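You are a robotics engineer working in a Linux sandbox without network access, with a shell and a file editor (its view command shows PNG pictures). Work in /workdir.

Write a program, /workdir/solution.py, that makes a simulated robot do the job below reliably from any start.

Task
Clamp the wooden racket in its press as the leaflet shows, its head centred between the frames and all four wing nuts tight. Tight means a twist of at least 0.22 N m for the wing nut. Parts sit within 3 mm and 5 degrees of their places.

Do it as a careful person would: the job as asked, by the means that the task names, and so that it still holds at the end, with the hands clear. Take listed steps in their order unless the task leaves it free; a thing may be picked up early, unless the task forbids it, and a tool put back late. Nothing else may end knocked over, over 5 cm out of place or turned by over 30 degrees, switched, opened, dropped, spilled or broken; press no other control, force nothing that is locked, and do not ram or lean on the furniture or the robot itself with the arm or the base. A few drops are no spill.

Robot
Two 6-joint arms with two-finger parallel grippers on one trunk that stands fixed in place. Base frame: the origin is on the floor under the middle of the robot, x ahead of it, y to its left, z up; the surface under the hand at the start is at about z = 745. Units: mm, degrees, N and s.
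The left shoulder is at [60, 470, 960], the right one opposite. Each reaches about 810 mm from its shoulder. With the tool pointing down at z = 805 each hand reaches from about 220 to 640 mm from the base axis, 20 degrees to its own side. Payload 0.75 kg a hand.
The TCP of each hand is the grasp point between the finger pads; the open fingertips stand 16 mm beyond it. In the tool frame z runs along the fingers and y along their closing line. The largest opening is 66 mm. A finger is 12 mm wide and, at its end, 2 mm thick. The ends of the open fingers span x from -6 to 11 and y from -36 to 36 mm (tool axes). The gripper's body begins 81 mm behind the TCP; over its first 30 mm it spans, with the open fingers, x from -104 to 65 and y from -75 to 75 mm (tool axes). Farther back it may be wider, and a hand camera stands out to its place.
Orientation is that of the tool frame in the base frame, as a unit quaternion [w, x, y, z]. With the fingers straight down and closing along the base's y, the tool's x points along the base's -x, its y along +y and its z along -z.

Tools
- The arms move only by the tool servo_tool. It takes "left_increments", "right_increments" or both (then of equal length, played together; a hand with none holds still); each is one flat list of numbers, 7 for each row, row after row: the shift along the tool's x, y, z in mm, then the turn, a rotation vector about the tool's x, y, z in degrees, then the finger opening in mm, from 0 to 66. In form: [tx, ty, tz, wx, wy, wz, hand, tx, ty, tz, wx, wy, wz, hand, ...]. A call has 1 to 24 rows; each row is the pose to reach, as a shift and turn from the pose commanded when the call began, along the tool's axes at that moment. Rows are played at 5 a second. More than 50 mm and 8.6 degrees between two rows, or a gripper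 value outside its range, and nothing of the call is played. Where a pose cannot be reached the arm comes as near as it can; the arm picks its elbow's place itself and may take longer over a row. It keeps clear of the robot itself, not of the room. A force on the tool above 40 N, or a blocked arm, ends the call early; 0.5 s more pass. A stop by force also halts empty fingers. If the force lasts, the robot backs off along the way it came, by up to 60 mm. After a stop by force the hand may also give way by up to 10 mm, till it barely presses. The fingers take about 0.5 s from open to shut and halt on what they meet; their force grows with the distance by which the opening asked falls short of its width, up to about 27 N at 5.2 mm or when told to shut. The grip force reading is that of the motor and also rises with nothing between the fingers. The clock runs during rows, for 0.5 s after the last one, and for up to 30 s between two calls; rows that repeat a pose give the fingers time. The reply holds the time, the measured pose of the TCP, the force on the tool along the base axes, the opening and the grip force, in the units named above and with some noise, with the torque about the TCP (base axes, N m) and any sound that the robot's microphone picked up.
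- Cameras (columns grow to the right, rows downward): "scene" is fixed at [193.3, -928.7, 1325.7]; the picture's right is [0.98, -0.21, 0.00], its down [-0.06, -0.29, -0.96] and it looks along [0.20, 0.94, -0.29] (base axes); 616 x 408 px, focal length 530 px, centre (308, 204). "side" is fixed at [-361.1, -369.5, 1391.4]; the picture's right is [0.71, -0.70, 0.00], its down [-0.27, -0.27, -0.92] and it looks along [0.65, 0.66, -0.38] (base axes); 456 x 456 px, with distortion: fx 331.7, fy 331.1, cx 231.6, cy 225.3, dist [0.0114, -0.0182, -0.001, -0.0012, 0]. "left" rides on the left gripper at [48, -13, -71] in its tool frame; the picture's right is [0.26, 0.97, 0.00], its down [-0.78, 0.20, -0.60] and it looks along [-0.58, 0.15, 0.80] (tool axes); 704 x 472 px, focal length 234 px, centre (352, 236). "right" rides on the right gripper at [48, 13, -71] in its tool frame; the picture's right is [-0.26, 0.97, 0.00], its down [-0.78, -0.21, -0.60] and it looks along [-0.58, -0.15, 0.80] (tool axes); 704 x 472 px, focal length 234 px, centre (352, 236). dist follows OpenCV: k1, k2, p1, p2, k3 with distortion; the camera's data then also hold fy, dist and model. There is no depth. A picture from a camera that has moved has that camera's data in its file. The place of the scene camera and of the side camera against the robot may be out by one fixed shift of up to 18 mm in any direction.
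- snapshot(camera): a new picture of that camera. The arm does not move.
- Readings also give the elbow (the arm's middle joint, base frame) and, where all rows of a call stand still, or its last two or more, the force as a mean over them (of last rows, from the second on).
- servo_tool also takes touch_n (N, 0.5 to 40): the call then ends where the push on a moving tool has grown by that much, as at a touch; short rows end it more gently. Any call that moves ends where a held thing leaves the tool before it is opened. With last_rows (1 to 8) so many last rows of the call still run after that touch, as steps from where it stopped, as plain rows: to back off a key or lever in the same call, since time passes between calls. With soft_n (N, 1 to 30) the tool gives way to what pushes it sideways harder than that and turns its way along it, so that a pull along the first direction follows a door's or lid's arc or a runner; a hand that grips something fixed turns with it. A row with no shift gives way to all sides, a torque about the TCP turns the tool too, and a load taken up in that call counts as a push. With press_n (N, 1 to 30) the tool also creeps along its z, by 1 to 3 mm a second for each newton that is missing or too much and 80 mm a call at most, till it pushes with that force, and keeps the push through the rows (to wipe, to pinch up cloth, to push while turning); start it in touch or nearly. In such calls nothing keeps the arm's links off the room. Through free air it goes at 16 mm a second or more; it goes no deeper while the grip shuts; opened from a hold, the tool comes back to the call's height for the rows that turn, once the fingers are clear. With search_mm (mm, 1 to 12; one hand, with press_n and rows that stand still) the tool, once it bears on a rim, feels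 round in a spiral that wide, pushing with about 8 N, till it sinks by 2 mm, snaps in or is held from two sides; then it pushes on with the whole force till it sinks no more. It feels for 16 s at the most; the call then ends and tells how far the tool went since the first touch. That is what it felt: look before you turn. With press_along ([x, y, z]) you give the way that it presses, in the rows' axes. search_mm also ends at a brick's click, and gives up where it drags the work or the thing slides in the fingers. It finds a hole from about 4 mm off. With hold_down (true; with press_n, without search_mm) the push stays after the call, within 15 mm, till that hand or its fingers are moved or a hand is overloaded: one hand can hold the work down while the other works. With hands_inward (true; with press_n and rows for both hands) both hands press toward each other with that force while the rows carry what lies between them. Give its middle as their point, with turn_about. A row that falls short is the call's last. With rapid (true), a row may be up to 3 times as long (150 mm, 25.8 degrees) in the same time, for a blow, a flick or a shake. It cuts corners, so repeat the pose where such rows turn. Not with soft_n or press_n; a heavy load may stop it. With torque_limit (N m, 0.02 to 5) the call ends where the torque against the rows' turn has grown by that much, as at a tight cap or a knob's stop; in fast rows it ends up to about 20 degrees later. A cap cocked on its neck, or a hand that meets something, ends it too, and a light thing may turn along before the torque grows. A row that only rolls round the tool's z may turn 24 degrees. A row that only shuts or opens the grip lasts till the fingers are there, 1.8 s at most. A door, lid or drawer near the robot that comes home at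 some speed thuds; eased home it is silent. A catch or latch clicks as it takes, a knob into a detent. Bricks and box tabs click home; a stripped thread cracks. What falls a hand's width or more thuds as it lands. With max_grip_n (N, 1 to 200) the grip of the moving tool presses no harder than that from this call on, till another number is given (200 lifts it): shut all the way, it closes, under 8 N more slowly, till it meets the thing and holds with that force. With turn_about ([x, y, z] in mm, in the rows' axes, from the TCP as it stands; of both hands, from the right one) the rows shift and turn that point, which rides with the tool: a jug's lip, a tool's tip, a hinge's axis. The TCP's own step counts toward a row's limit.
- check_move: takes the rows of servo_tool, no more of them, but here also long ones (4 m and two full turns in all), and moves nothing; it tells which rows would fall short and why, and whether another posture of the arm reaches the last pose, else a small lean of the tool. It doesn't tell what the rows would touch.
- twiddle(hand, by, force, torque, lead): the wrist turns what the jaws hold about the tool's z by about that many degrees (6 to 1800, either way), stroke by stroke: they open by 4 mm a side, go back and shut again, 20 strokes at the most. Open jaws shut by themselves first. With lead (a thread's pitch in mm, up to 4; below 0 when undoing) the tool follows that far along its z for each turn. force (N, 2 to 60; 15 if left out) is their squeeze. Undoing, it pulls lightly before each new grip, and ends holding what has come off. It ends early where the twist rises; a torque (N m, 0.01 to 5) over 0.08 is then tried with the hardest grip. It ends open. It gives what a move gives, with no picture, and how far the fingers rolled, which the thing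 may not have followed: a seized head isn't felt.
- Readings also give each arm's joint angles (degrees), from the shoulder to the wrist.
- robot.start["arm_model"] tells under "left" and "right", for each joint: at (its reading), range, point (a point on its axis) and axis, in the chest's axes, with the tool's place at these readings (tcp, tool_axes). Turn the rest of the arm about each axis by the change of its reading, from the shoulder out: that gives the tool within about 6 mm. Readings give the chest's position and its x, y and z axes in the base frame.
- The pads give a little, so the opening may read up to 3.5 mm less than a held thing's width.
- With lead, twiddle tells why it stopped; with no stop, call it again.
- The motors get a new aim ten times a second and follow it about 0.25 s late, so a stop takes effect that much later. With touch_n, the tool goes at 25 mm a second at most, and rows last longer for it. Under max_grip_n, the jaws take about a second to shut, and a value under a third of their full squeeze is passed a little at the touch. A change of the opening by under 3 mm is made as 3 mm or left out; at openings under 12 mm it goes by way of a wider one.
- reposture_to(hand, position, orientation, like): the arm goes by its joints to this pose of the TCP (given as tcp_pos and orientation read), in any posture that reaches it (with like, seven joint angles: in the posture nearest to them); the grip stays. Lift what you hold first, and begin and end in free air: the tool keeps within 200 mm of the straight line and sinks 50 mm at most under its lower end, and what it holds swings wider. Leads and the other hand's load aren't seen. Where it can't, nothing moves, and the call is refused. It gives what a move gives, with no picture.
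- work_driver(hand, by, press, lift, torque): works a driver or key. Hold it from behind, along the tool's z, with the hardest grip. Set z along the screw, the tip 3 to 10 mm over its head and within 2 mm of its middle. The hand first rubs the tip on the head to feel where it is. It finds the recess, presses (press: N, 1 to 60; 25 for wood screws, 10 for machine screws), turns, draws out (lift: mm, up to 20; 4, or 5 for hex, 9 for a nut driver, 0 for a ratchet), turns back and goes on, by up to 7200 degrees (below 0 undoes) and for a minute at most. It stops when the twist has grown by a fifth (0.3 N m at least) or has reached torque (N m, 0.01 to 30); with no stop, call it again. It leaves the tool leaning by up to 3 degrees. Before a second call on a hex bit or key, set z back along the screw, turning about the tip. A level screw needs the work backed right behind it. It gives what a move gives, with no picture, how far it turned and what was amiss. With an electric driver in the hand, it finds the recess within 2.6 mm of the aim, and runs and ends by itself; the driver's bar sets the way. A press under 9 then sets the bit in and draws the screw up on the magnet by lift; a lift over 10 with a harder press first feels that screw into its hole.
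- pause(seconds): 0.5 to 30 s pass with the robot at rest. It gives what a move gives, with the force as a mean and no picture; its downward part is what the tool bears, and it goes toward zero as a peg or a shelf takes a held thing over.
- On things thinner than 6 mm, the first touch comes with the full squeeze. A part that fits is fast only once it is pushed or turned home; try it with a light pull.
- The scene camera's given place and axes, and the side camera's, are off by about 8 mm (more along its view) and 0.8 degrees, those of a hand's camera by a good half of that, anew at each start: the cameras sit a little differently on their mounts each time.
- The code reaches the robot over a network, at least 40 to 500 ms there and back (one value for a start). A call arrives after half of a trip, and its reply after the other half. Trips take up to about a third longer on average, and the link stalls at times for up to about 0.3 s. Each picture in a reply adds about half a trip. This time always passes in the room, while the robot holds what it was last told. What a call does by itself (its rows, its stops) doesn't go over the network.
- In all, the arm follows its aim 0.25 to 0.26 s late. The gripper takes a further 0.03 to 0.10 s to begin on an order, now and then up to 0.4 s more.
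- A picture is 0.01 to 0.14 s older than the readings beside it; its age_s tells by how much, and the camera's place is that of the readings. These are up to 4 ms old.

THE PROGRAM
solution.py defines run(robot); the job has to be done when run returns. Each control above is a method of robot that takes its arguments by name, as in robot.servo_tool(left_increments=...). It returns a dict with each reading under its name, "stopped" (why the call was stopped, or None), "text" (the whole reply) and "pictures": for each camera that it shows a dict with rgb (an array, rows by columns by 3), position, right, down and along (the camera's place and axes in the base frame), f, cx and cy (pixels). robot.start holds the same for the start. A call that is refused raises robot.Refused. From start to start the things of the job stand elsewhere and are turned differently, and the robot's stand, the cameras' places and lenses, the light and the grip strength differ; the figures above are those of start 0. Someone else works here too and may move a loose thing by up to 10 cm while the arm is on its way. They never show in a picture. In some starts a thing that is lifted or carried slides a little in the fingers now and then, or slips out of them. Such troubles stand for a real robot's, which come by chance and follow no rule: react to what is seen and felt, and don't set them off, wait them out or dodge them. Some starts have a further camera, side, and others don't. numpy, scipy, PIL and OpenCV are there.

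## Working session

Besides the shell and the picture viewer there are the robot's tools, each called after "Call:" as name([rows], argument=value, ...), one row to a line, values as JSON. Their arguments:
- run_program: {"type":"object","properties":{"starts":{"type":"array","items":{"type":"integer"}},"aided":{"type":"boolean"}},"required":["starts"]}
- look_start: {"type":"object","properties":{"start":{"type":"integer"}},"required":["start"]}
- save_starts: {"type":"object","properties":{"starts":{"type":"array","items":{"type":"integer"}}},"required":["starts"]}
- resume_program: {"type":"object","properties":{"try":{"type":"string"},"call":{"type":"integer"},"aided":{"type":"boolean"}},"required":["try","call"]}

Start 0 reads:
clock: 0.0
left_tcp_pos: [344.0, 236.8, 1085.5]
left_orientation: [-0.004, 0.001, 1.0, 0.004]
left_force: [-0.8, -0.2, 0.3]
left_ft_torque: [0.0, 0.04, 0.02]
left_opening: 66.0
left_grasp_force: 0.1
left_joint angles: [39.3, 2.2, 0.0, 82.4, 0.0, 96.0, 39.2]
left_elbow: [115.0, 425.0, 1257.0]
right_tcp_pos: [347.9, -59.1, 1036.6]
right_orientation: [-0.005, -0.002, 1.0, -0.007]
right_force: [0.7, 0.2, -1.0]
right_ft_torque: [0.01, -0.05, -0.02]
right_opening: 66.0
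right_grasp_force: 0.1
right_joint angles: [55.0, 32.1, 0.0, 47.5, 0.1, 101.4, 54.8]
right_elbow: [180.1, -298.0, 1181.9]
chest position: [0.0, 0.1, 960.2]
chest axes: [[1.0, 0.0, 0.0], [0.0, 1.0, 0.0], [0.0, 0.0, 1.0]]
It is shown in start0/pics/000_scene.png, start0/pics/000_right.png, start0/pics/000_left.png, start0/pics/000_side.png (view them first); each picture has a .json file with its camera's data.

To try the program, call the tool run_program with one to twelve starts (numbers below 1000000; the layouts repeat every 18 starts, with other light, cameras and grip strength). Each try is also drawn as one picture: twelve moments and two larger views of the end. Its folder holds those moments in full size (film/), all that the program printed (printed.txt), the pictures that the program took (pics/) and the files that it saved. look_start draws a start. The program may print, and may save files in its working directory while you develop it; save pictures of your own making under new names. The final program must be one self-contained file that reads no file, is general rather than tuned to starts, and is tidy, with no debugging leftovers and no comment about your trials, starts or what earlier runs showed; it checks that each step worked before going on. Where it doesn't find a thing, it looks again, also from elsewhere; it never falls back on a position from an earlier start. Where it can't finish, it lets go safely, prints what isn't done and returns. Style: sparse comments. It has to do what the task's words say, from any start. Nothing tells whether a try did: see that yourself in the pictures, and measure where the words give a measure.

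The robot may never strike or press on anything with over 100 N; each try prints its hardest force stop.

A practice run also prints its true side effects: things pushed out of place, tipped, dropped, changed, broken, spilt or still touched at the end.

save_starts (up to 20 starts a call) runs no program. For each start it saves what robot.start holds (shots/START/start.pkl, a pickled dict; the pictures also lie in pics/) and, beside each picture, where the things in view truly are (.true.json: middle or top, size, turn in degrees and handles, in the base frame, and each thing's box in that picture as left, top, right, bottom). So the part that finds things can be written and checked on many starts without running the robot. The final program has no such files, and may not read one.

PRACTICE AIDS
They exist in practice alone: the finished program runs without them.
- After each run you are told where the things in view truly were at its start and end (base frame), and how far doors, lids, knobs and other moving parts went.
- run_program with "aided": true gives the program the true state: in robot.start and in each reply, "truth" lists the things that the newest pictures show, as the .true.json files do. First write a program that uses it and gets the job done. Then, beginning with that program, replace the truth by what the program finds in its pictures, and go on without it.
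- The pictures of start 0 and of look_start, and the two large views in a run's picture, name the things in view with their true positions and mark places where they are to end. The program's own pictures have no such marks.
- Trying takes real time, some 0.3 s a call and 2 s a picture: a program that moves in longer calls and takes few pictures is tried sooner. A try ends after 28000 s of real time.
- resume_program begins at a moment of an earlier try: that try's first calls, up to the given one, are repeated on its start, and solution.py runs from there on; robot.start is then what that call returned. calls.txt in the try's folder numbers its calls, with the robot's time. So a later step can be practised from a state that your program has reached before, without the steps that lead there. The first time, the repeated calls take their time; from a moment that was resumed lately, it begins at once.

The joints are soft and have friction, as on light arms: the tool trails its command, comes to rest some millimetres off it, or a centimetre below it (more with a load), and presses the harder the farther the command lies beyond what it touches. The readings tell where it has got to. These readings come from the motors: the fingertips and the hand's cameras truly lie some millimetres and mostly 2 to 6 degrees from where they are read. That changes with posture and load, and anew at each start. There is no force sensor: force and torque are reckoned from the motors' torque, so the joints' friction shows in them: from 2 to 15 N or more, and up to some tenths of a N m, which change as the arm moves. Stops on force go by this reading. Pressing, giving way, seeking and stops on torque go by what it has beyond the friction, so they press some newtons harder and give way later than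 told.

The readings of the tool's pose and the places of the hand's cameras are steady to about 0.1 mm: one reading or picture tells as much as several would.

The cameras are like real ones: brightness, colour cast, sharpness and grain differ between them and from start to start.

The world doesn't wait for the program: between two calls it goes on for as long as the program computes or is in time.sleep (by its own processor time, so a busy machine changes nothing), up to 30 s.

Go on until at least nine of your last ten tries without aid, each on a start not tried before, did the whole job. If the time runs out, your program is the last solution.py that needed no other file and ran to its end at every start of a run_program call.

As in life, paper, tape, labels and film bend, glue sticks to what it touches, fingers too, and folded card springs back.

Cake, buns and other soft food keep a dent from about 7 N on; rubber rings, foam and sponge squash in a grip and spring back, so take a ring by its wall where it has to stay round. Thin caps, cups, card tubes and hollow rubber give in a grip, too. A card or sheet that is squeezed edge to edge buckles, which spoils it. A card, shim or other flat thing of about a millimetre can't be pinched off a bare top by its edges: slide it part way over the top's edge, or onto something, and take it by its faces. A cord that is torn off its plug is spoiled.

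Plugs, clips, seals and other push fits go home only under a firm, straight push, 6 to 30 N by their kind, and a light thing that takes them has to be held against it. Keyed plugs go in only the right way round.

```bash
cd /workdir; ls -laR . | head -50; nproc; free -g; python3 -c "import numpy, scipy, cv2, PIL; print(numpy.__version__, scipy.__version__, cv2.__version__, PIL.__version__)"; python3 --version; pip list 2>/dev/null
```

```text
.:
total 16
drwxr-xr-x  4 agent agent 4096 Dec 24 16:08 .
drwxr-xr-x 22 root  root  4096 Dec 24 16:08 ..
drwxr-xr-x  2 agent agent 4096 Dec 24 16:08 pics
drwxr-xr-x  3 agent agent 4096 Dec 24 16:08 start0

./pics:
total 8
drwxr-xr-x 2 agent agent 4096 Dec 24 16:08 .
drwxr-xr-x 4 agent agent 4096 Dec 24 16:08 ..

./start0:
total 12
drwxr-xr-x 3 agent agent 4096 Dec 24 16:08 .
drwxr-xr-x 4 agent agent 4096 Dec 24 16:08 ..
drwxr-xr-x 2 agent agent 4096 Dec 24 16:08 pics

./start0/pics:
total 1596
drwxr-xr-x 2 agent agent   4096 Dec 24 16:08 .
drwxr-xr-x 3 agent agent   4096 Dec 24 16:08 ..
-rw-r--r-- 1 agent agent    192 Jan  1  1970 000_left.json
-rw-r--r-- 1 agent agent 488299 Jan  1  1970 000_left.png
-rw-r--r-- 1 agent agent    198 Jan  1  1970 000_right.json
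-rw-r--r-- 1 agent agent 479779 Jan  1  1970 000_right.png
-rw-r--r-- 1 agent agent    195 Jan  1  1970 000_scene.json
-rw-r--r-- 1 agent agent 326552 Jan  1  1970 000_scene.png
-rw-r--r-- 1 agent agent    276 Jan  1  1970 000_side.json
-rw-r--r-- 1 agent agent 305395 Jan  1  1970 000_side.png
2
               total        used        free      shared  buff/cache   available
Mem:               3           0           3           0           0           3
Swap:              0           0           0
2.3.5 1.16.1 4.12.0 12.3.0
Python 3.13.15
```

View /workdir/start0/pics/000_scene.png

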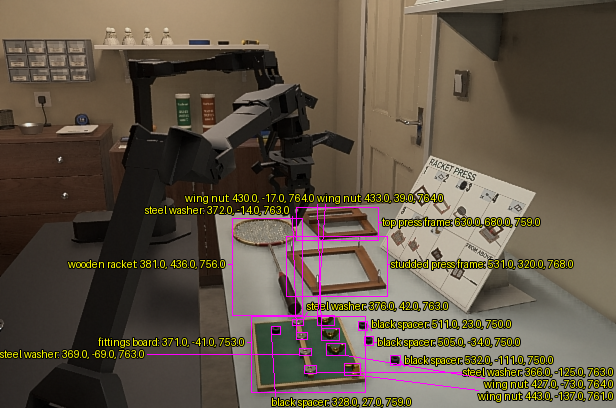

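View /workdir/start0/pics/000_right.png

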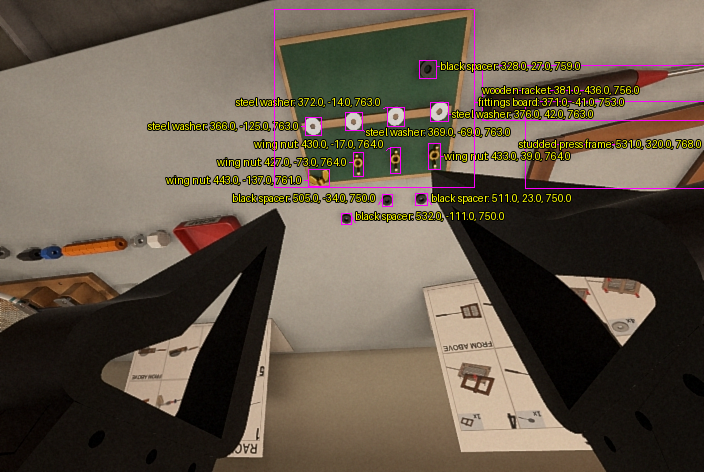

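View /workdir/start0/pics/000_left.png

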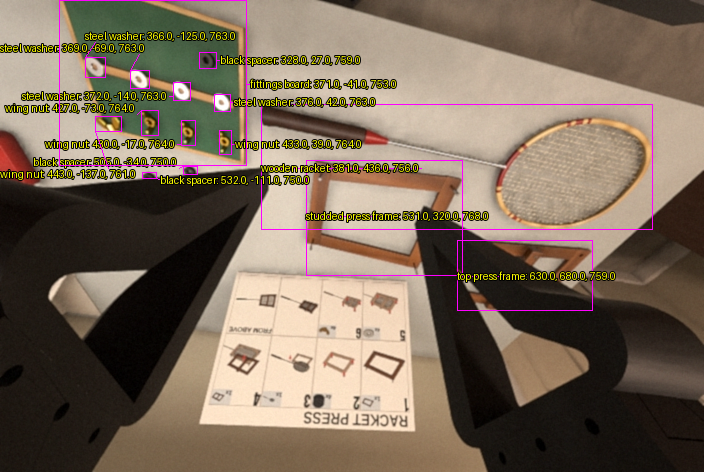

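View /workdir/start0/pics/000_side.png

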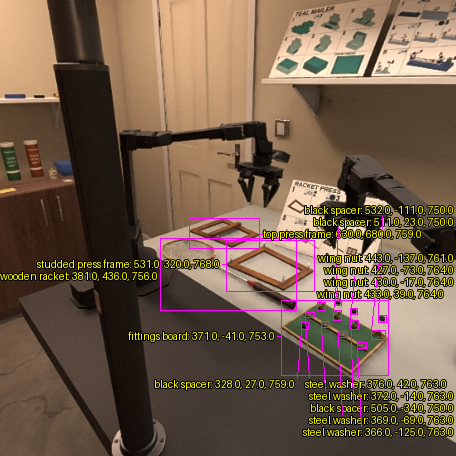

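Call:
save_starts(starts=[0,1,2,3,4,5,6,7,8,9,10,11,12,13,14,15,16,17])

```text
shots/0: start.pkl, pics/000_scene.true.json, pics/000_right.true.json, pics/000_left.true.json, pics/000_side.true.json
shots/1: start.pkl, pics/000_scene.true.json, pics/000_right.true.json, pics/000_left.true.json, pics/000_side.true.json
shots/2: start.pkl, pics/000_scene.true.json, pics/000_right.true.json, pics/000_left.true.json, pics/000_side.true.json
shots/3: start.pkl, pics/000_scene.true.json, pics/000_right.true.json, pics/000_left.true.json, pics/000_side.true.json
shots/4: start.pkl, pics/000_scene.true.json, pics/000_right.true.json, pics/000_left.true.json, pics/000_side.true.json
shots/5: start.pkl, pics/000_scene.true.json, pics/000_right.true.json, pics/000_left.true.json, pics/000_side.true.json
shots/6: start.pkl, pics/000_scene.true.json, pics/000_right.true.json, pics/000_left.true.json, pics/000_side.true.json
shots/7: start.pkl, pics/000_scene.true.json, pics/000_right.true.json, pics/000_left.true.json, pics/000_side.true.json
shots/8: start.pkl, pics/000_scene.true.json, pics/000_right.true.json, pics/000_left.true.json, pics/000_side.true.json
shots/9: start.pkl, pics/000_scene.true.json, pics/000_right.true.json, pics/000_left.true.json, pics/000_side.true.json
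shots/10: start.pkl, pics/000_scene.true.json, pics/000_right.true.json, pics/000_left.true.json, pics/000_side.true.json
shots/11: start.pkl, pics/000_scene.true.json, pics/000_right.true.json, pics/000_left.true.json, pics/000_side.true.json
shots/12: start.pkl, pics/000_scene.true.json, pics/000_right.true.json, pics/000_left.true.json, pics/000_side.true.json
shots/13: start.pkl, pics/000_scene.true.json, pics/000_right.true.json, pics/000_left.true.json, pics/000_side.true.json
shots/14: start.pkl, pics/000_scene.true.json, pics/000_right.true.json, pics/000_left.true.json, pics/000_side.true.json
shots/15: start.pkl, pics/000_scene.true.json, pics/000_right.true.json, pics/000_left.true.json, pics/000_side.true.json
shots/16: start.pkl, pics/000_scene.true.json, pics/000_right.true.json, pics/000_left.true.json, pics/000_side.true.json
shots/17: start.pkl, pics/000_scene.true.json, pics/000_right.true.json, pics/000_left.true.json, pics/000_side.true.json
```

```bash
cd /workdir; cat start0/pics/*.json; ls -R shots | head -40
```

```text
{"position": [296.9, 223.8, 1156.8], "right": [-0.254, 0.9671, 0.0105], "down": [0.7825, 0.1992, 0.59], "along": [0.5685, 0.158, -0.8074], "f": 234.5, "cx": 352.0, "cy": 236.0, "age_s": 0.038}{"position": [299.6, -45.6, 1108.7], "right": [0.2526, 0.9675, -0.0161], "down": [0.7832, -0.1947, 0.5906], "along": [0.5682, -0.1617, -0.8069], "f": 234.5, "cx": 352.0, "cy": 236.0, "age_s": 0.042}{"position": [193.3, -928.7, 1325.7], "right": [0.978, -0.2086, 0.0], "down": [-0.061, -0.2859, -0.9563], "along": [0.1994, 0.9353, -0.2923], "f": 529.5, "cx": 308.0, "cy": 204.0, "age_s": 0.047}{"position": [-361.1, -369.5, 1391.4], "right": [0.7143, -0.6998, 0.0], "down": [-0.2691, -0.2747, -0.9231], "along": [0.646, 0.6594, -0.3845], "f": 331.7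, "cx": 231.6, "cy": 225.3, "fy": 331.1, "dist": [0.0114, -0.0182, -0.001, -0.0012, 0], "model": "radial", "age_s": 0.031}shots:
0
1
10
11
12
13
14
15
16
17
2
3
4
5
6
7
8
9

shots/0:
pics
start.pkl

shots/0/pics:
000_left.json
000_left.png
000_left.true.json
000_right.json
000_right.png
000_right.true.json
000_scene.json
000_scene.png
000_scene.true.json
000_side.json
000_side.png
000_side.true.json

shots/1:
pics
```

```bash
cd /workdir; cat shots/0/pics/000_scene.true.json; echo; python3 -c "
import pickle
d=pickle.load(open('shots/0/start.pkl','rb'))
for k,v in d.items():
    if k=='pictures':
        for c,p in v.items(): print(c,{a:(b.shape if a=='rgb' else b) for a,b in p.items()})
    else: print(k,repr(v))
"
```

```text
{"time_s": 0.0, "things": [{"name": "studded press frame", "centre": [531.0, 320.0, 768.0], "size": [266.0, 226.0, 46.0], "yaw": -90.0, "tilt": 0, "foot_top_z": [745.0, 791.0], "box": [286, 236, 387, 296]}, {"name": "wooden racket", "centre": [381.0, 436.0, 756.0], "size": [667.0, 202.0, 30.0], "yaw": -90.0, "tilt": 1, "foot_top_z": [735.0, 776.0], "box": [232, 218, 302, 315]}, {"name": "top press frame", "centre": [630.0, 680.0, 759.0], "size": [266.0, 226.0, 28.0], "yaw": -89.0, "tilt": 0, "foot_top_z": [745.0, 773.0], "box": [296, 207, 378, 240]}, {"name": "black spacer", "centre": [511.0, 23.0, 750.0], "size": [18.0, 18.0, 10.0], "yaw": -54.0, "tilt": 0, "foot_top_z": [745.0, 754.0], "box": [358, 321, 367, 330]}, {"name": "steel washer", "centre": [376.0, 42.0, 763.0], "size": [22.0, 22.0, 3.0], "yaw": 87.0, "tilt": 0, "foot_top_z": [762.0, 765.0], "box": [292, 319, 303, 325]}, {"name": "black spacer", "centre": [328.0, 27.0, 759.0], "size": [18.0, 18.0, 10.0], "yaw": 45.0, "tilt": 0, "foot_top_z": [754.0, 763.0], "box": [271, 326, 280, 334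]}, {"name": "steel washer", "centre": [372.0, -14.0, 763.0], "size": [22.0, 22.0, 3.0], "yaw": 87.0, "tilt": 0, "foot_top_z": [762.0, 765.0], "box": [296, 332, 307, 339]}, {"name": "black spacer", "centre": [505.0, -34.0, 750.0], "size": [18.0, 18.0, 10.0], "yaw": -88.0, "tilt": 0, "foot_top_z": [745.0, 754.0], "box": [364, 336, 373, 345]}, {"name": "steel washer", "centre": [369.0, -69.0, 763.0], "size": [22.0, 22.0, 3.0], "yaw": 87.0, "tilt": 0, "foot_top_z": [762.0, 765.0], "box": [299, 348, 311, 355]}, {"name": "black spacer", "centre": [532.0, -111.0, 750.0], "size": [18.0, 18.0, 10.0], "yaw": -14.0, "tilt": 0, "foot_top_z": [745.0, 754.0], "box": [390, 355, 400, 365]}, {"name": "steel washer", "centre": [366.0, -125.0, 763.0], "size": [22.0, 22.0, 3.0], "yaw": 87.0, "tilt": 0, "foot_top_z": [762.0, 765.0], "box": [304, 365, 316, 373]}, {"name": "wing nut", "centre": [433.0, 39.0, 764.0], "size": [36.0, 14.0, 20.0], "yaw": 177.0, "tilt": 0, "foot_top_z": [754.0, 774.0], "box": [317, 315, 334, 325]}, {"name": "wing nut", "centre": [430.0, -17.0, 764.0], "size": [36.0, 14.0, 20.0], "yaw": 177.0, "tilt": 0, "foot_top_z": [754.0, 774.0], "box": [321, 328, 339, 340]}, {"name": "wing nut", "centre": [427.0, -73.0, 764.0], "size": [36.0, 14.0, 20.0], "yaw": 177.0, "tilt": 0, "foot_top_z": [754.0, 774.0], "box": [326, 343, 345, 355]}, {"name": "wing nut", "centre": [443.0, -137.0, 761.0], "size": [36.0, 14.0, 20.0], "yaw": -76.0, "tilt": 90, "foot_top_z": [754.0, 768.0], "box": [344, 363, 360, 375]}, {"name": "fittings board", "centre": [371.0, -41.0, 753.0], "size": [225.0, 190.0, 17.0], "yaw": -93.0, "tilt": 0, "foot_top_z": [745.0, 762.0], "box": [251, 316, 365, 392]}]}
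stopped None
text 'clock: 0.0\nleft_tcp_pos: [344.0, 236.8, 1085.5]\nleft_orientation: [-0.004, 0.001, 1.0, 0.004]\nleft_force: [-0.8, -0.2, 0.3]\nleft_ft_torque: [0.0, 0.04, 0.02]\nleft_opening: 66.0\nleft_grasp_force: 0.1\nleft_joint angles: [39.3, 2.2, 0.0, 82.4, 0.0, 96.0, 39.2]\nleft_elbow: [115.0, 425.0, 1257.0]\nright_tcp_pos: [347.9, -59.1, 1036.6]\nright_orientation: [-0.005, -0.002, 1.0, -0.007]\nright_force: [0.7, 0.2, -1.0]\nright_ft_torque: [0.01, -0.05, -0.02]\nright_opening: 66.0\nright_grasp_force: 0.1\nright_joint angles: [55.0, 32.1, 0.0, 47.5, 0.1, 101.4, 54.8]\nright_elbow: [180.1, -298.0, 1181.9]\nchest position: [0.0, 0.1, 960.2]\nchest axes: [[1.0, 0.0, 0.0], [0.0, 1.0, 0.0], [0.0, 0.0, 1.0]]'
clock 0.0
left_tcp_pos [344.0, 236.8, 1085.5]
left_orientation [-0.004, 0.001, 1.0, 0.004]
left_force [-0.8, -0.2, 0.3]
left_ft_torque [0.0, 0.04, 0.02]
left_opening 66.0
left_grasp_force 0.1
left_joint angles [39.3, 2.2, 0.0, 82.4, 0.0, 96.0, 39.2]
left_elbow [115.0, 425.0, 1257.0]
right_tcp_pos [347.9, -59.1, 1036.6]
right_orientation [-0.005, -0.002, 1.0, -0.007]
right_force [0.7, 0.2, -1.0]
right_ft_torque [0.01, -0.05, -0.02]
right_opening 66.0
right_grasp_force 0.1
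right_joint angles [55.0, 32.1, 0.0, 47.5, 0.1, 101.4, 54.8]
right_elbow [180.1, -298.0, 1181.9]
chest position [0.0, 0.1, 960.2]
chest axes [[1.0, 0.0, 0.0], [0.0, 1.0, 0.0], [0.0, 0.0, 1.0]]
scene {'position': array([ 193.3, -928.7, 1325.7]), 'right': array([ 0.978 , -0.2086,  0.    ]), 'down': array([-0.061 , -0.2859, -0.9563]), 'along': array([ 0.1994,  0.9353, -0.2923]), 'f': 529.5, 'cx': 308.0, 'cy': 204.0, 'age_s': 0.047, 'rgb': (408, 616, 3)}
right {'position': array([ 299.6,  -45.6, 1108.7]), 'right': array([ 0.2526,  0.9675, -0.0161]), 'down': array([ 0.7832, -0.1947,  0.5906]), 'along': array([ 0.5682, -0.1617, -0.8069]), 'f': 234.5, 'cx': 352.0, 'cy': 236.0, 'age_s': 0.042, 'rgb': (472, 704, 3)}
left {'position': array([ 296.9,  223.8, 1156.8]), 'right': array([-0.254 ,  0.9671,  0.0105]), 'down': array([0.7825, 0.1992, 0.59  ]), 'along': array([ 0.5685,  0.158 , -0.8074]), 'f': 234.5, 'cx': 352.0, 'cy': 236.0, 'age_s': 0.038, 'rgb': (472, 704, 3)}
side {'position': array([-361.1, -369.5, 1391.4]), 'right': array([ 0.7143, -0.6998,  0.    ]), 'down': array([-0.2691, -0.2747, -0.9231]), 'along': array([ 0.646 ,  0.6594, -0.3845]), 'f': 331.7, 'cx': 231.6, 'cy': 225.3, 'fy': 331.1, 'dist': array([ 0.0114, -0.0182, -0.001 , -0.0012,  0.    ]), 'model': 'radial', 'age_s': 0.031, 'rgb': (456, 456, 3)}
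arm_model {'left': {'at': [39.35, 2.24, 0.0, 82.45, 0.05, 96.03, 39.17], 'range': [[-175.0, 175.0], [-104.0, 70.0], [0.0, 0.0], [2.0, 178.0], [-175.0, 175.0], [-105.0, 126.0], [-175.0, 175.0]], 'point': [[60.0, 470.0, -48.0], [60.0, 470.0, 0.0], [60.0, 470.0, 0.0], [115.1, 424.8, 297.4], [269.1, 298.6, 316.0], [346.1, 235.5, 325.2], [345.0, 236.2, 220.5]], 'axis': [[0.0, 0.0, -1.0], [0.634, 0.7733, 0.0], [0.0, 0.0, 0.0], [0.634, 0.7733, 0.0], [-0.77, 0.6313, -0.0926], [0.6341, 0.7733, -0.0008], [0.0102, -0.0073, 0.9999]], 'slides': [False, False, False, False, False, False, False], 'tcp': [344.1, 236.9, 125.5], 'tool_axes': [[-1.0, 0.0023, 0.0094], [0.0024, 1.0, 0.0073], [-0.0094, 0.0073, -0.9999]]}, 'right': {'at': [55.0, 32.14, 0.0, 47.5, 0.05, 101.39, 54.79], 'range': [[-175.0, 175.0], [-104.0, 70.0], [0.0, 0.0], [2.0, 178.0], [-175.0, 175.0], [-105.0, 126.0], [-175.0, 175.0]], 'point': [[60.0, -470.0, -48.1], [60.0, -470.0, 0.0], [60.0, -470.0, 0.0], [180.5, -298.0, 222.4], [293.3, -136.8, 258.3], [349.7, -56.2, 276.3], [348.6, -57.7, 171.6]], 'axis': [[0.0, 0.0, 1.0], [-0.8192, 0.5735, 0.0], [0.0, 0.0, 0.0], [-0.8192, 0.5735, 0.0], [0.5642, 0.8058, 0.1798], [-0.8193, 0.5734, 0.0009], [-0.011, -0.0142, -0.9998]], 'slides': [False, False, False, False, False, False, False], 'tcp': [347.6, -59.0, 76.6], 'tool_axes': [[-0.9999, -0.0031, 0.0103], [-0.0032, 0.9999, -0.0141], [-0.0102, -0.0142, -0.9998]]}}
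```

```bash
cd /workdir; mkdir -p v; cat > mont.py <<'E'
import sys
from PIL import Image, ImageDraw
def mont(files,out,cols,scale=1.0,labels=None):
    ims=[Image.open(f).convert('RGB') if isinstance(f,str) else f for f in files]
    ims=[i.resize((int(i.width*scale),int(i.height*scale)),Image.LANCZOS) for i in ims]
    w=max(i.width for i in ims);h=max(i.height for i in ims)
    rows=(len(ims)+cols-1)//cols
    M=Image.new('RGB',(w*cols,h*rows))
    for k,i in enumerate(ims):
        M.paste(i,((k%cols)*w,(k//cols)*h))
        ImageDraw.Draw(M).text(((k%cols)*w+3,(k//cols)*h+3),str(labels[k] if labels else k),fill=(255,255,0))
    M.save(out)
if __name__=='__main__':
    mont(sys.argv[4:],sys.argv[1],int(sys.argv[2]),float(sys.argv[3]),[f.split('/')[-1] for f in sys.argv[4:]])
E
python3 -c "
from mont import mont
mont([f'shots/{i}/pics/000_scene.png' for i in range(9)],'v/a.png',3)
mont([f'shots/{i}/pics/000_scene.png' for i in range(9,18)],'v/b.png',3)
"
python3 - <<'E'
import json,pickle
for s in range(18):
    T={}
    import glob
    best=max((json.load(open(f))['things'] for f in glob.glob(f'/workdir/shots/{s}/pics/*.true.json')),key=len)
    d=pickle.load(open(f'/workdir/shots/{s}/start.pkl','rb'))
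    print('---',s,list(d['pictures']),d['left_tcp_pos'],d['right_tcp_pos'],d['chest position'],d['arm_model']['left']['point'][1],len(best))
    for n in ['studded press frame','wooden racket','top press frame','fittings board','black spacer','steel washer','wing nut']:
        print('  ',n,[(tuple(int(x) for x in t['centre']),int(t['yaw']),t['tilt']) for t in best if t['name']==n], [t['size'] for t in best if t['name']==n][:1])
E
```

```text
--- 0 ['scene', 'right', 'left', 'side'] [344.0, 236.8, 1085.5] [347.9, -59.1, 1036.6] [0.0, 0.1, 960.2] [60.0, 470.0, 0.0] 16
   studded press frame [((531, 320, 768), -90, 0)] [[266.0, 226.0, 46.0]]
   wooden racket [((381, 436, 756), -90, 1)] [[667.0, 202.0, 30.0]]
   top press frame [((630, 680, 759), -89, 0)] [[266.0, 226.0, 28.0]]
   fittings board [((371, -41, 753), -93, 0)] [[225.0, 190.0, 17.0]]
   black spacer [((511, 23, 750), -54, 0), ((328, 27, 759), 45, 0), ((505, -34, 750), -88, 0), ((532, -111, 750), -14, 0)] [[18.0, 18.0, 10.0]]
   steel washer [((376, 42, 763), 87, 0), ((372, -14, 763), 87, 0), ((369, -69, 763), 87, 0), ((366, -125, 763), 87, 0)] [[22.0, 22.0, 3.0]]
   wing nut [((433, 39, 764), 177, 0), ((430, -17, 764), 177, 0), ((427, -73, 764), 177, 0), ((443, -137, 761), -76, 90)] [[36.0, 14.0, 20.0]]
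--- 1 ['scene', 'right', 'left', 'side'] [337.2, 101.1, 985.9] [350.1, -227.0, 1014.5] [-0.0, 0.2, 960.0] [60.0, 470.0, 0.0] 16
   studded press frame [((535, 168, 768), -89, 0)] [[266.0, 226.0, 46.0]]
   wooden racket [((382, 280, 756), -89, 1)] [[667.0, 202.0, 30.0]]
   top press frame [((700, 502, 759), -101, 0)] [[266.0, 226.0, 28.0]]
   fittings board [((376, -195, 753), -90, 0)] [[225.0, 190.0, 17.0]]
   black spacer [((319, -149, 759), -166, 0), ((500, -238, 750), 159, 0), ((316, -223, 759), 90, 0), ((333, -286, 759), 111, 0)] [[18.0, 18.0, 10.0]]
   steel washer [((376, -111, 763), 90, 0), ((376, -167, 763), 90, 0), ((376, -223, 763), 90, 0), ((376, -279, 763), 90, 0)] [[22.0, 22.0, 3.0]]
   wing nut [((434, -111, 764), -180, 0), ((434, -167, 764), 180, 0), ((442, -215, 761), 171, 90), ((434, -279, 764), 180, 0)] [[36.0, 14.0, 20.0]]
--- 2 ['scene', 'right', 'left', 'side'] [375.6, 181.3, 1006.0] [330.0, -124.8, 1008.7] [-0.1, -0.1, 959.9] [60.0, 470.0, 0.0] 16
   studded press frame [((510, 258, 768), -91, 0)] [[266.0, 226.0, 46.0]]
   wooden racket [((362, 376, 756), -91, 1)] [[667.0, 202.0, 30.0]]
   top press frame [((698, 599, 759), -80, 0)] [[266.0, 226.0, 28.0]]
   fittings board [((359, -94, 753), -89, 0)] [[225.0, 190.0, 17.0]]
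   black spacer [((319, -180, 759), -130, 0), ((485, -100, 750), -60, 0), ((487, -20, 750), 152, 0), ((522, -143, 750), -120, 0)] [[18.0, 18.0, 10.0]]
   steel washer [((357, -10, 763), 91, 0), ((358, -66, 763), 91, 0), ((360, -122, 763), 91, 0), ((361, -178, 763), 91, 0)] [[22.0, 22.0, 3.0]]
   wing nut [((418, -22, 761), 145, 90), ((416, -64, 764), -179, 0), ((418, -120, 764), -179, 0), ((419, -176, 764), -179, 0)] [[36.0, 14.0, 20.0]]
--- 3 ['scene', 'right', 'left', 'side'] [340.4, 92.8, 1042.7] [311.3, -167.3, 1084.2] [-0.1, 0.1, 959.9] [60.0, 470.0, 0.0] 16
   studded press frame [((470, 164, 768), -91, 0)] [[266.0, 226.0, 46.0]]
   wooden racket [((322, 283, 756), -91, 1)] [[667.0, 202.0, 30.0]]
   top press frame [((601, 472, 759), -99, 0)] [[266.0, 226.0, 28.0]]
   fittings board [((336, -211, 753), -87, 0)] [[225.0, 190.0, 17.0]]
   black spacer [((285, -167, 759), -18, 0), ((426, -128, 759), 64, 0), ((281, -268, 759), 124, 0), ((477, -181, 750), 49, 0)] [[18.0, 18.0, 10.0]]
   steel washer [((331, -127, 763), 93, 0), ((334, -183, 763), 93, 0), ((337, -239, 763), 93, 0), ((340, -295, 763), 93, 0)] [[22.0, 22.0, 3.0]]
   wing nut [((389, -124, 764), -177, 0), ((392, -180, 764), -177, 0), ((395, -236, 764), -177, 0), ((398, -292, 764), -177, 0)] [[36.0, 14.0, 20.0]]
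--- 4 ['scene', 'right', 'left', 'side'] [335.4, 108.6, 1005.3] [329.1, -127.3, 1054.0] [0.1, -0.1, 959.8] [60.0, 470.0, 0.0] 16
   studded press frame [((481, 209, 768), -91, 0)] [[266.0, 226.0, 46.0]]
   wooden racket [((333, 327, 756), -91, 1)] [[667.0, 202.0, 30.0]]
   top press frame [((632, 547, 759), -114, 0)] [[266.0, 226.0, 28.0]]
   fittings board [((326, -145, 753), -90, 0)] [[225.0, 190.0, 17.0]]
   black spacer [((284, -79, 759), 46, 0), ((428, -219, 755), -98, 45), ((427, -114, 754), -79, 44), ((278, -117, 759), 7, 0)] [[18.0, 18.0, 10.0]]
   steel washer [((326, -61, 763), 90, 0), ((326, -117, 763), 90, 0), ((326, -173, 763), 90, 0), ((326, -229, 763), 90, 0)] [[22.0, 22.0, 3.0]]
   wing nut [((369, -57, 761), -101, 90), ((384, -117, 764), -180, 0), ((384, -173, 764), -180, 0), ((384, -229, 764), -180, 0)] [[36.0, 14.0, 20.0]]
--- 5 ['scene', 'right', 'left', 'side'] [434.4, 338.5, 1015.7] [283.9, -51.7, 1077.7] [-0.2, -0.1, 960.0] [60.0, 470.0, 0.0] 16
   studded press frame [((471, 312, 768), -91, 0)] [[266.0, 226.0, 46.0]]
   wooden racket [((324, 432, 756), -91, 1)] [[667.0, 202.0, 30.0]]
   top press frame [((571, 635, 759), -90, 0)] [[266.0, 226.0, 28.0]]
   fittings board [((326, -45, 753), -90, 0)] [[225.0, 190.0, 17.0]]
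   black spacer [((290, 29, 759), 3, 0), ((462, 15, 750), -136, 0), ((279, -15, 759), -156, 0), ((467, -45, 750), 99, 0)] [[18.0, 18.0, 10.0]]
   steel washer [((326, 39, 763), 90, 0), ((326, -17, 763), 90, 0), ((326, -73, 763), 90, 0), ((326, -129, 763), 90, 0)] [[22.0, 22.0, 3.0]]
   wing nut [((406, 33, 761), -134, 90), ((402, -27, 761), 113, 90), ((384, -73, 764), 180, 0), ((384, -129, 764), 180, 0)] [[36.0, 14.0, 20.0]]
--- 6 ['scene', 'right', 'left', 'side'] [340.4, 241.8, 1057.6] [345.1, -71.2, 1014.9] [-0.1, 0.1, 960.0] [60.0, 470.0, 0.0] 16
   studded press frame [((431, 370, 768), -90, 0)] [[266.0, 226.0, 46.0]]
   wooden racket [((281, 486, 756), -90, 1)] [[667.0, 202.0, 30.0]]
   top press frame [((571, 723, 759), -76, 0)] [[266.0, 226.0, 28.0]]
   fittings board [((276, 5, 753), -90, 0)] [[225.0, 190.0, 17.0]]
   black spacer [((420, -32, 750), -38, 0), ((408, 91, 750), -43, 0), ((223, -41, 759), 34, 0), ((421, -73, 750), 7, 0)] [[18.0, 18.0, 10.0]]
   steel washer [((276, 89, 763), 90, 0), ((276, 33, 763), 90, 0), ((276, -23, 763), 90, 0), ((276, -79, 763), 90, 0)] [[22.0, 22.0, 3.0]]
   wing nut [((334, 89, 764), -180, 0), ((334, 33, 764), -180, 0), ((346, -17, 761), -180, 90), ((352, -76, 761), 95, 90)] [[36.0, 14.0, 20.0]]
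--- 7 ['scene', 'right', 'left', 'side'] [345.6, 235.3, 1069.7] [344.7, -73.0, 1006.4] [-0.1, -0.1, 960.0] [60.0, 470.0, 0.0] 16
   studded press frame [((510, 311, 768), -90, 0)] [[266.0, 226.0, 46.0]]
   wooden racket [((360, 426, 756), -90, 1)] [[667.0, 202.0, 30.0]]
   top press frame [((714, 633, 759), -92, 0)] [[266.0, 226.0, 28.0]]
   fittings board [((380, -61, 753), -86, 0)] [[225.0, 190.0, 17.0]]
   black spacer [((317, -4, 759), -20, 0), ((534, -55, 750), -81, 0), ((345, -114, 759), 107, 0), ((325, -54, 759), -146, 0)] [[18.0, 18.0, 10.0]]
   steel washer [((374, 23, 763), 94, 0), ((378, -33, 763), 94, 0), ((382, -89, 763), 94, 0), ((386, -144, 763), 94, 0)] [[22.0, 22.0, 3.0]]
   wing nut [((416, 13, 761), 151, 90), ((436, -28, 764), -176, 0), ((440, -84, 764), -176, 0), ((444, -140, 764), -176, 0)] [[36.0, 14.0, 20.0]]
--- 8 ['scene', 'right', 'left', 'side'] [407.4, 294.4, 1057.7] [348.8, -45.7, 978.6] [-0.1, 0.0, 960.0] [60.0, 470.0, 0.0] 16
   studded press frame [((470, 359, 768), -89, 0)] [[266.0, 226.0, 46.0]]
   wooden racket [((317, 471, 756), -89, 1)] [[667.0, 202.0, 30.0]]
   top press frame [((591, 729, 759), -82, 0)] [[266.0, 226.0, 28.0]]
   fittings board [((326, 5, 753), -90, 0)] [[225.0, 190.0, 17.0]]
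   black spacer [((432, 58, 750), -114, 0), ((476, 56, 750), 48, 0), ((400, -91, 759), -6, 0), ((469, -19, 750), 102, 0)] [[18.0, 18.0, 10.0]]
   steel washer [((326, 89, 763), 90, 0), ((326, 33, 763), 90, 0), ((326, -23, 763), 90, 0), ((326, -79, 763), 90, 0)] [[22.0, 22.0, 3.0]]
   wing nut [((384, 89, 764), -180, 0), ((384, 33, 764), -180, 0), ((384, -23, 764), 180, 0), ((396, -58, 761), 10, 90)] [[36.0, 14.0, 20.0]]
--- 9 ['scene', 'right', 'left', 'side'] [368.9, 194.4, 1017.3] [322.0, -145.0, 1065.2] [0.0, -0.1, 960.1] [60.0, 470.0, 0.0] 16
   studded press frame [((524, 266, 768), -89, 0)] [[266.0, 226.0, 46.0]]
   wooden racket [((373, 380, 756), -89, 1)] [[667.0, 202.0, 30.0]]
   top press frame [((638, 607, 759), -80, 0)] [[266.0, 226.0, 28.0]]
   fittings board [((381, -105, 753), -85, 0)] [[225.0, 190.0, 17.0]]
   black spacer [((475, -22, 755), 124, 43), ((318, -64, 759), 109, 0), ((518, -38, 750), 86, 0), ((328, -194, 759), 95, 0)] [[18.0, 18.0, 10.0]]
   steel washer [((373, -21, 763), 95, 0), ((378, -77, 763), 95, 0), ((383, -133, 763), 95, 0), ((388, -189, 763), 95, 0)] [[22.0, 22.0, 3.0]]
   wing nut [((431, -16, 764), -175, 0), ((444, -74, 761), 56, 90), ((441, -128, 764), -175, 0), ((465, -176, 761), -47, 90)] [[36.0, 14.0, 20.0]]
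--- 10 ['scene', 'right', 'left', 'side'] [342.5, 81.5, 1007.4] [434.0, -294.4, 985.3] [-0.1, -0.0, 960.0] [60.0, 470.0, 0.0] 16
   studded press frame [((531, 153, 768), -90, 0)] [[266.0, 226.0, 46.0]]
   wooden racket [((381, 269, 756), -90, 1)] [[667.0, 202.0, 30.0]]
   top press frame [((663, 498, 759), -78, 0)] [[266.0, 226.0, 28.0]]
   fittings board [((376, -195, 753), -90, 0)] [[225.0, 190.0, 17.0]]
   black spacer [((517, -195, 750), -41, 0), ((316, -167, 759), 90, 0), ((496, -110, 750), 109, 0), ((316, -279, 759), 90, 0)] [[18.0, 18.0, 10.0]]
   steel washer [((376, -111, 763), 90, 0), ((376, -167, 763), 90, 0), ((376, -223, 763), 90, 0), ((376, -279, 763), 90, 0)] [[22.0, 22.0, 3.0]]
   wing nut [((434, -111, 764), -180, 0), ((451, -185, 761), 116, 90), ((434, -223, 764), -180, 0), ((434, -279, 764), -180, 0)] [[36.0, 14.0, 20.0]]
--- 11 ['scene', 'right', 'left', 'side'] [427.9, 299.4, 1004.8] [349.5, -44.2, 1029.5] [0.1, -0.1, 960.1] [60.0, 470.0, 0.0] 16
   studded press frame [((469, 317, 768), -89, 0)] [[266.0, 226.0, 46.0]]
   wooden racket [((317, 429, 756), -89, 1)] [[667.0, 202.0, 30.0]]
   top press frame [((593, 636, 759), -89, 0)] [[266.0, 226.0, 28.0]]
   fittings board [((329, -44, 753), -91, 0)] [[225.0, 190.0, 17.0]]
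   black spacer [((275, -52, 759), -113, 0), ((463, -130, 750), 59, 0), ((468, -15, 750), 162, 0), ((287, -142, 759), -23, 0)] [[18.0, 18.0, 10.0]]
   steel washer [((330, 40, 763), 89, 0), ((329, -16, 763), 89, 0), ((328, -72, 763), 89, 0), ((328, -128, 763), 89, 0)] [[22.0, 22.0, 3.0]]
   wing nut [((388, 39, 764), 179, 0), ((387, -17, 764), 179, 0), ((369, -59, 761), 65, 90), ((386, -129, 764), 179, 0)] [[36.0, 14.0, 20.0]]
--- 12 ['scene', 'right', 'left', 'side'] [368.8, 195.9, 1021.6] [274.2, -86.8, 1077.2] [-0.2, -0.0, 960.0] [60.0, 470.0, 0.0] 16
   studded press frame [((531, 270, 768), -90, 0)] [[266.0, 226.0, 46.0]]
   wooden racket [((381, 386, 756), -90, 1)] [[667.0, 202.0, 30.0]]
   top press frame [((651, 590, 759), -96, 0)] [[266.0, 226.0, 28.0]]
   fittings board [((376, -95, 753), -90, 0)] [[225.0, 190.0, 17.0]]
   black spacer [((316, -11, 759), 90, 0), ((480, -38, 754), -162, 35), ((534, -161, 750), 143, 0), ((316, -179, 759), 90, 0)] [[18.0, 18.0, 10.0]]
   steel washer [((376, -11, 763), 90, 0), ((376, -67, 763), 90, 0), ((376, -123, 763), 90, 0), ((376, -179, 763), 90, 0)] [[22.0, 22.0, 3.0]]
   wing nut [((434, -11, 764), -180, 0), ((434, -67, 764), -180, 0), ((421, -101, 761), -10, 90), ((434, -179, 764), -180, 0)] [[36.0, 14.0, 20.0]]
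--- 13 ['scene', 'right', 'left', 'side'] [321.3, 147.4, 1059.5] [334.8, -111.2, 1043.9] [0.0, -0.0, 960.1] [60.0, 470.0, 0.0] 16
   studded press frame [((458, 218, 768), -89, 0)] [[266.0, 226.0, 46.0]]
   wooden racket [((307, 333, 756), -89, 1)] [[667.0, 202.0, 30.0]]
   top press frame [((598, 540, 759), -74, 0)] [[266.0, 226.0, 28.0]]
   fittings board [((326, -145, 753), -90, 0)] [[225.0, 190.0, 17.0]]
   black spacer [((427, -67, 755), 15, 47), ((480, -94, 750), 161, 0), ((281, -130, 759), -175, 0), ((475, -148, 750), 176, 0)] [[18.0, 18.0, 10.0]]
   steel washer [((326, -61, 763), 90, 0), ((326, -117, 763), 90, 0), ((326, -173, 763), 90, 0), ((326, -229, 763), 90, 0)] [[22.0, 22.0, 3.0]]
   wing nut [((384, -61, 764), -180, 0), ((375, -135, 761), -126, 90), ((384, -173, 764), 180, 0), ((376, -238, 761), -89, 90)] [[36.0, 14.0, 20.0]]
--- 14 ['scene', 'right', 'left', 'side'] [364.9, 202.2, 1016.4] [272.0, -97.0, 1063.6] [-0.1, 0.1, 959.9] [60.0, 470.0, 0.0] 16
   studded press frame [((462, 210, 768), -90, 0)] [[266.0, 226.0, 46.0]]
   wooden racket [((312, 326, 756), -90, 1)] [[667.0, 202.0, 30.0]]
   top press frame [((571, 535, 759), -90, 0)] [[266.0, 226.0, 28.0]]
   fittings board [((326, -145, 753), -90, 0)] [[225.0, 190.0, 17.0]]
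   black spacer [((435, -82, 750), -33, 0), ((485, -103, 750), 58, 0), ((285, -152, 759), -131, 0), ((484, -63, 750), -42, 0)] [[18.0, 18.0, 10.0]]
   steel washer [((326, -61, 763), 90, 0), ((326, -117, 763), 90, 0), ((326, -173, 763), 90, 0), ((326, -229, 763), 90, 0)] [[22.0, 22.0, 3.0]]
   wing nut [((384, -61, 764), -180, 0), ((384, -117, 764), -180, 0), ((384, -173, 764), -180, 0), ((384, -229, 764), -180, 0)] [[36.0, 14.0, 20.0]]
--- 15 ['scene', 'right', 'left', 'side'] [263.6, 118.5, 1066.8] [332.4, -118.2, 1048.9] [-0.0, 0.0, 960.1] [60.0, 470.0, 0.0] 16
   studded press frame [((519, 257, 768), -90, 0)] [[266.0, 226.0, 46.0]]
   wooden racket [((369, 372, 756), -90, 1)] [[667.0, 202.0, 30.0]]
   top press frame [((693, 570, 759), -89, 0)] [[266.0, 226.0, 28.0]]
   fittings board [((376, -95, 753), -90, 0)] [[225.0, 190.0, 17.0]]
   black spacer [((489, -7, 750), -170, 0), ((483, -151, 750), 178, 0), ((332, -95, 759), -172, 0), ((316, -149, 759), 15, 0)] [[18.0, 18.0, 10.0]]
   steel washer [((376, -11, 763), 90, 0), ((376, -67, 763), 90, 0), ((376, -123, 763), 90, 0), ((376, -179, 763), 90, 0)] [[22.0, 22.0, 3.0]]
   wing nut [((434, -11, 764), -180, 0), ((434, -67, 764), -180, 0), ((434, -123, 764), -180, 0), ((434, -179, 764), -180, 0)] [[36.0, 14.0, 20.0]]
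--- 16 ['scene', 'right', 'left', 'side'] [272.7, 94.8, 1061.0] [314.3, -161.3, 1060.4] [0.1, 0.3, 960.0] [60.0, 470.0, 0.0] 16
   studded press frame [((531, 220, 768), -90, 0)] [[266.0, 226.0, 46.0]]
   wooden racket [((381, 336, 756), -90, 1)] [[667.0, 202.0, 30.0]]
   top press frame [((663, 570, 759), -97, 0)] [[266.0, 226.0, 28.0]]
   fittings board [((372, -157, 753), -93, 0)] [[225.0, 190.0, 17.0]]
   black spacer [((515, -144, 750), 127, 0), ((472, -185, 755), 78, 45), ((318, -80, 759), -132, 0), ((519, -65, 750), -114, 0)] [[18.0, 18.0, 10.0]]
   steel washer [((377, -73, 763), 87, 0), ((374, -129, 763), 87, 0), ((371, -185, 763), 87, 0), ((368, -241, 763), 87, 0)] [[22.0, 22.0, 3.0]]
   wing nut [((435, -77, 764), 177, 0), ((432, -132, 764), 177, 0), ((429, -188, 764), 177, 0), ((426, -244, 764), 177, 0)] [[36.0, 14.0, 20.0]]
--- 17 ['scene', 'right', 'left', 'side'] [381.3, 168.4, 981.8] [267.2, -110.1, 1070.2] [0.0, 0.3, 959.8] [60.0, 470.0, 0.0] 16
   studded press frame [((520, 214, 768), -89, 0)] [[266.0, 226.0, 46.0]]
   wooden racket [((369, 328, 756), -89, 1)] [[667.0, 202.0, 30.0]]
   top press frame [((683, 524, 759), -76, 0)] [[266.0, 226.0, 28.0]]
   fittings board [((376, -145, 753), -90, 0)] [[225.0, 190.0, 17.0]]
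   black spacer [((512, -161, 750), -23, 0), ((318, -140, 759), 62, 0), ((323, -213, 759), 75, 0), ((512, -119, 750), 90, 0)] [[18.0, 18.0, 10.0]]
   steel washer [((376, -61, 763), 90, 0), ((376, -117, 763), 90, 0), ((376, -173, 763), 90, 0), ((376, -229, 763), 90, 0)] [[22.0, 22.0, 3.0]]
   wing nut [((424, -80, 761), 0, 90), ((425, -134, 761), 108, 90), ((434, -173, 764), 180, 0), ((434, -229, 764), 180, 0)] [[36.0, 14.0, 20.0]]
```

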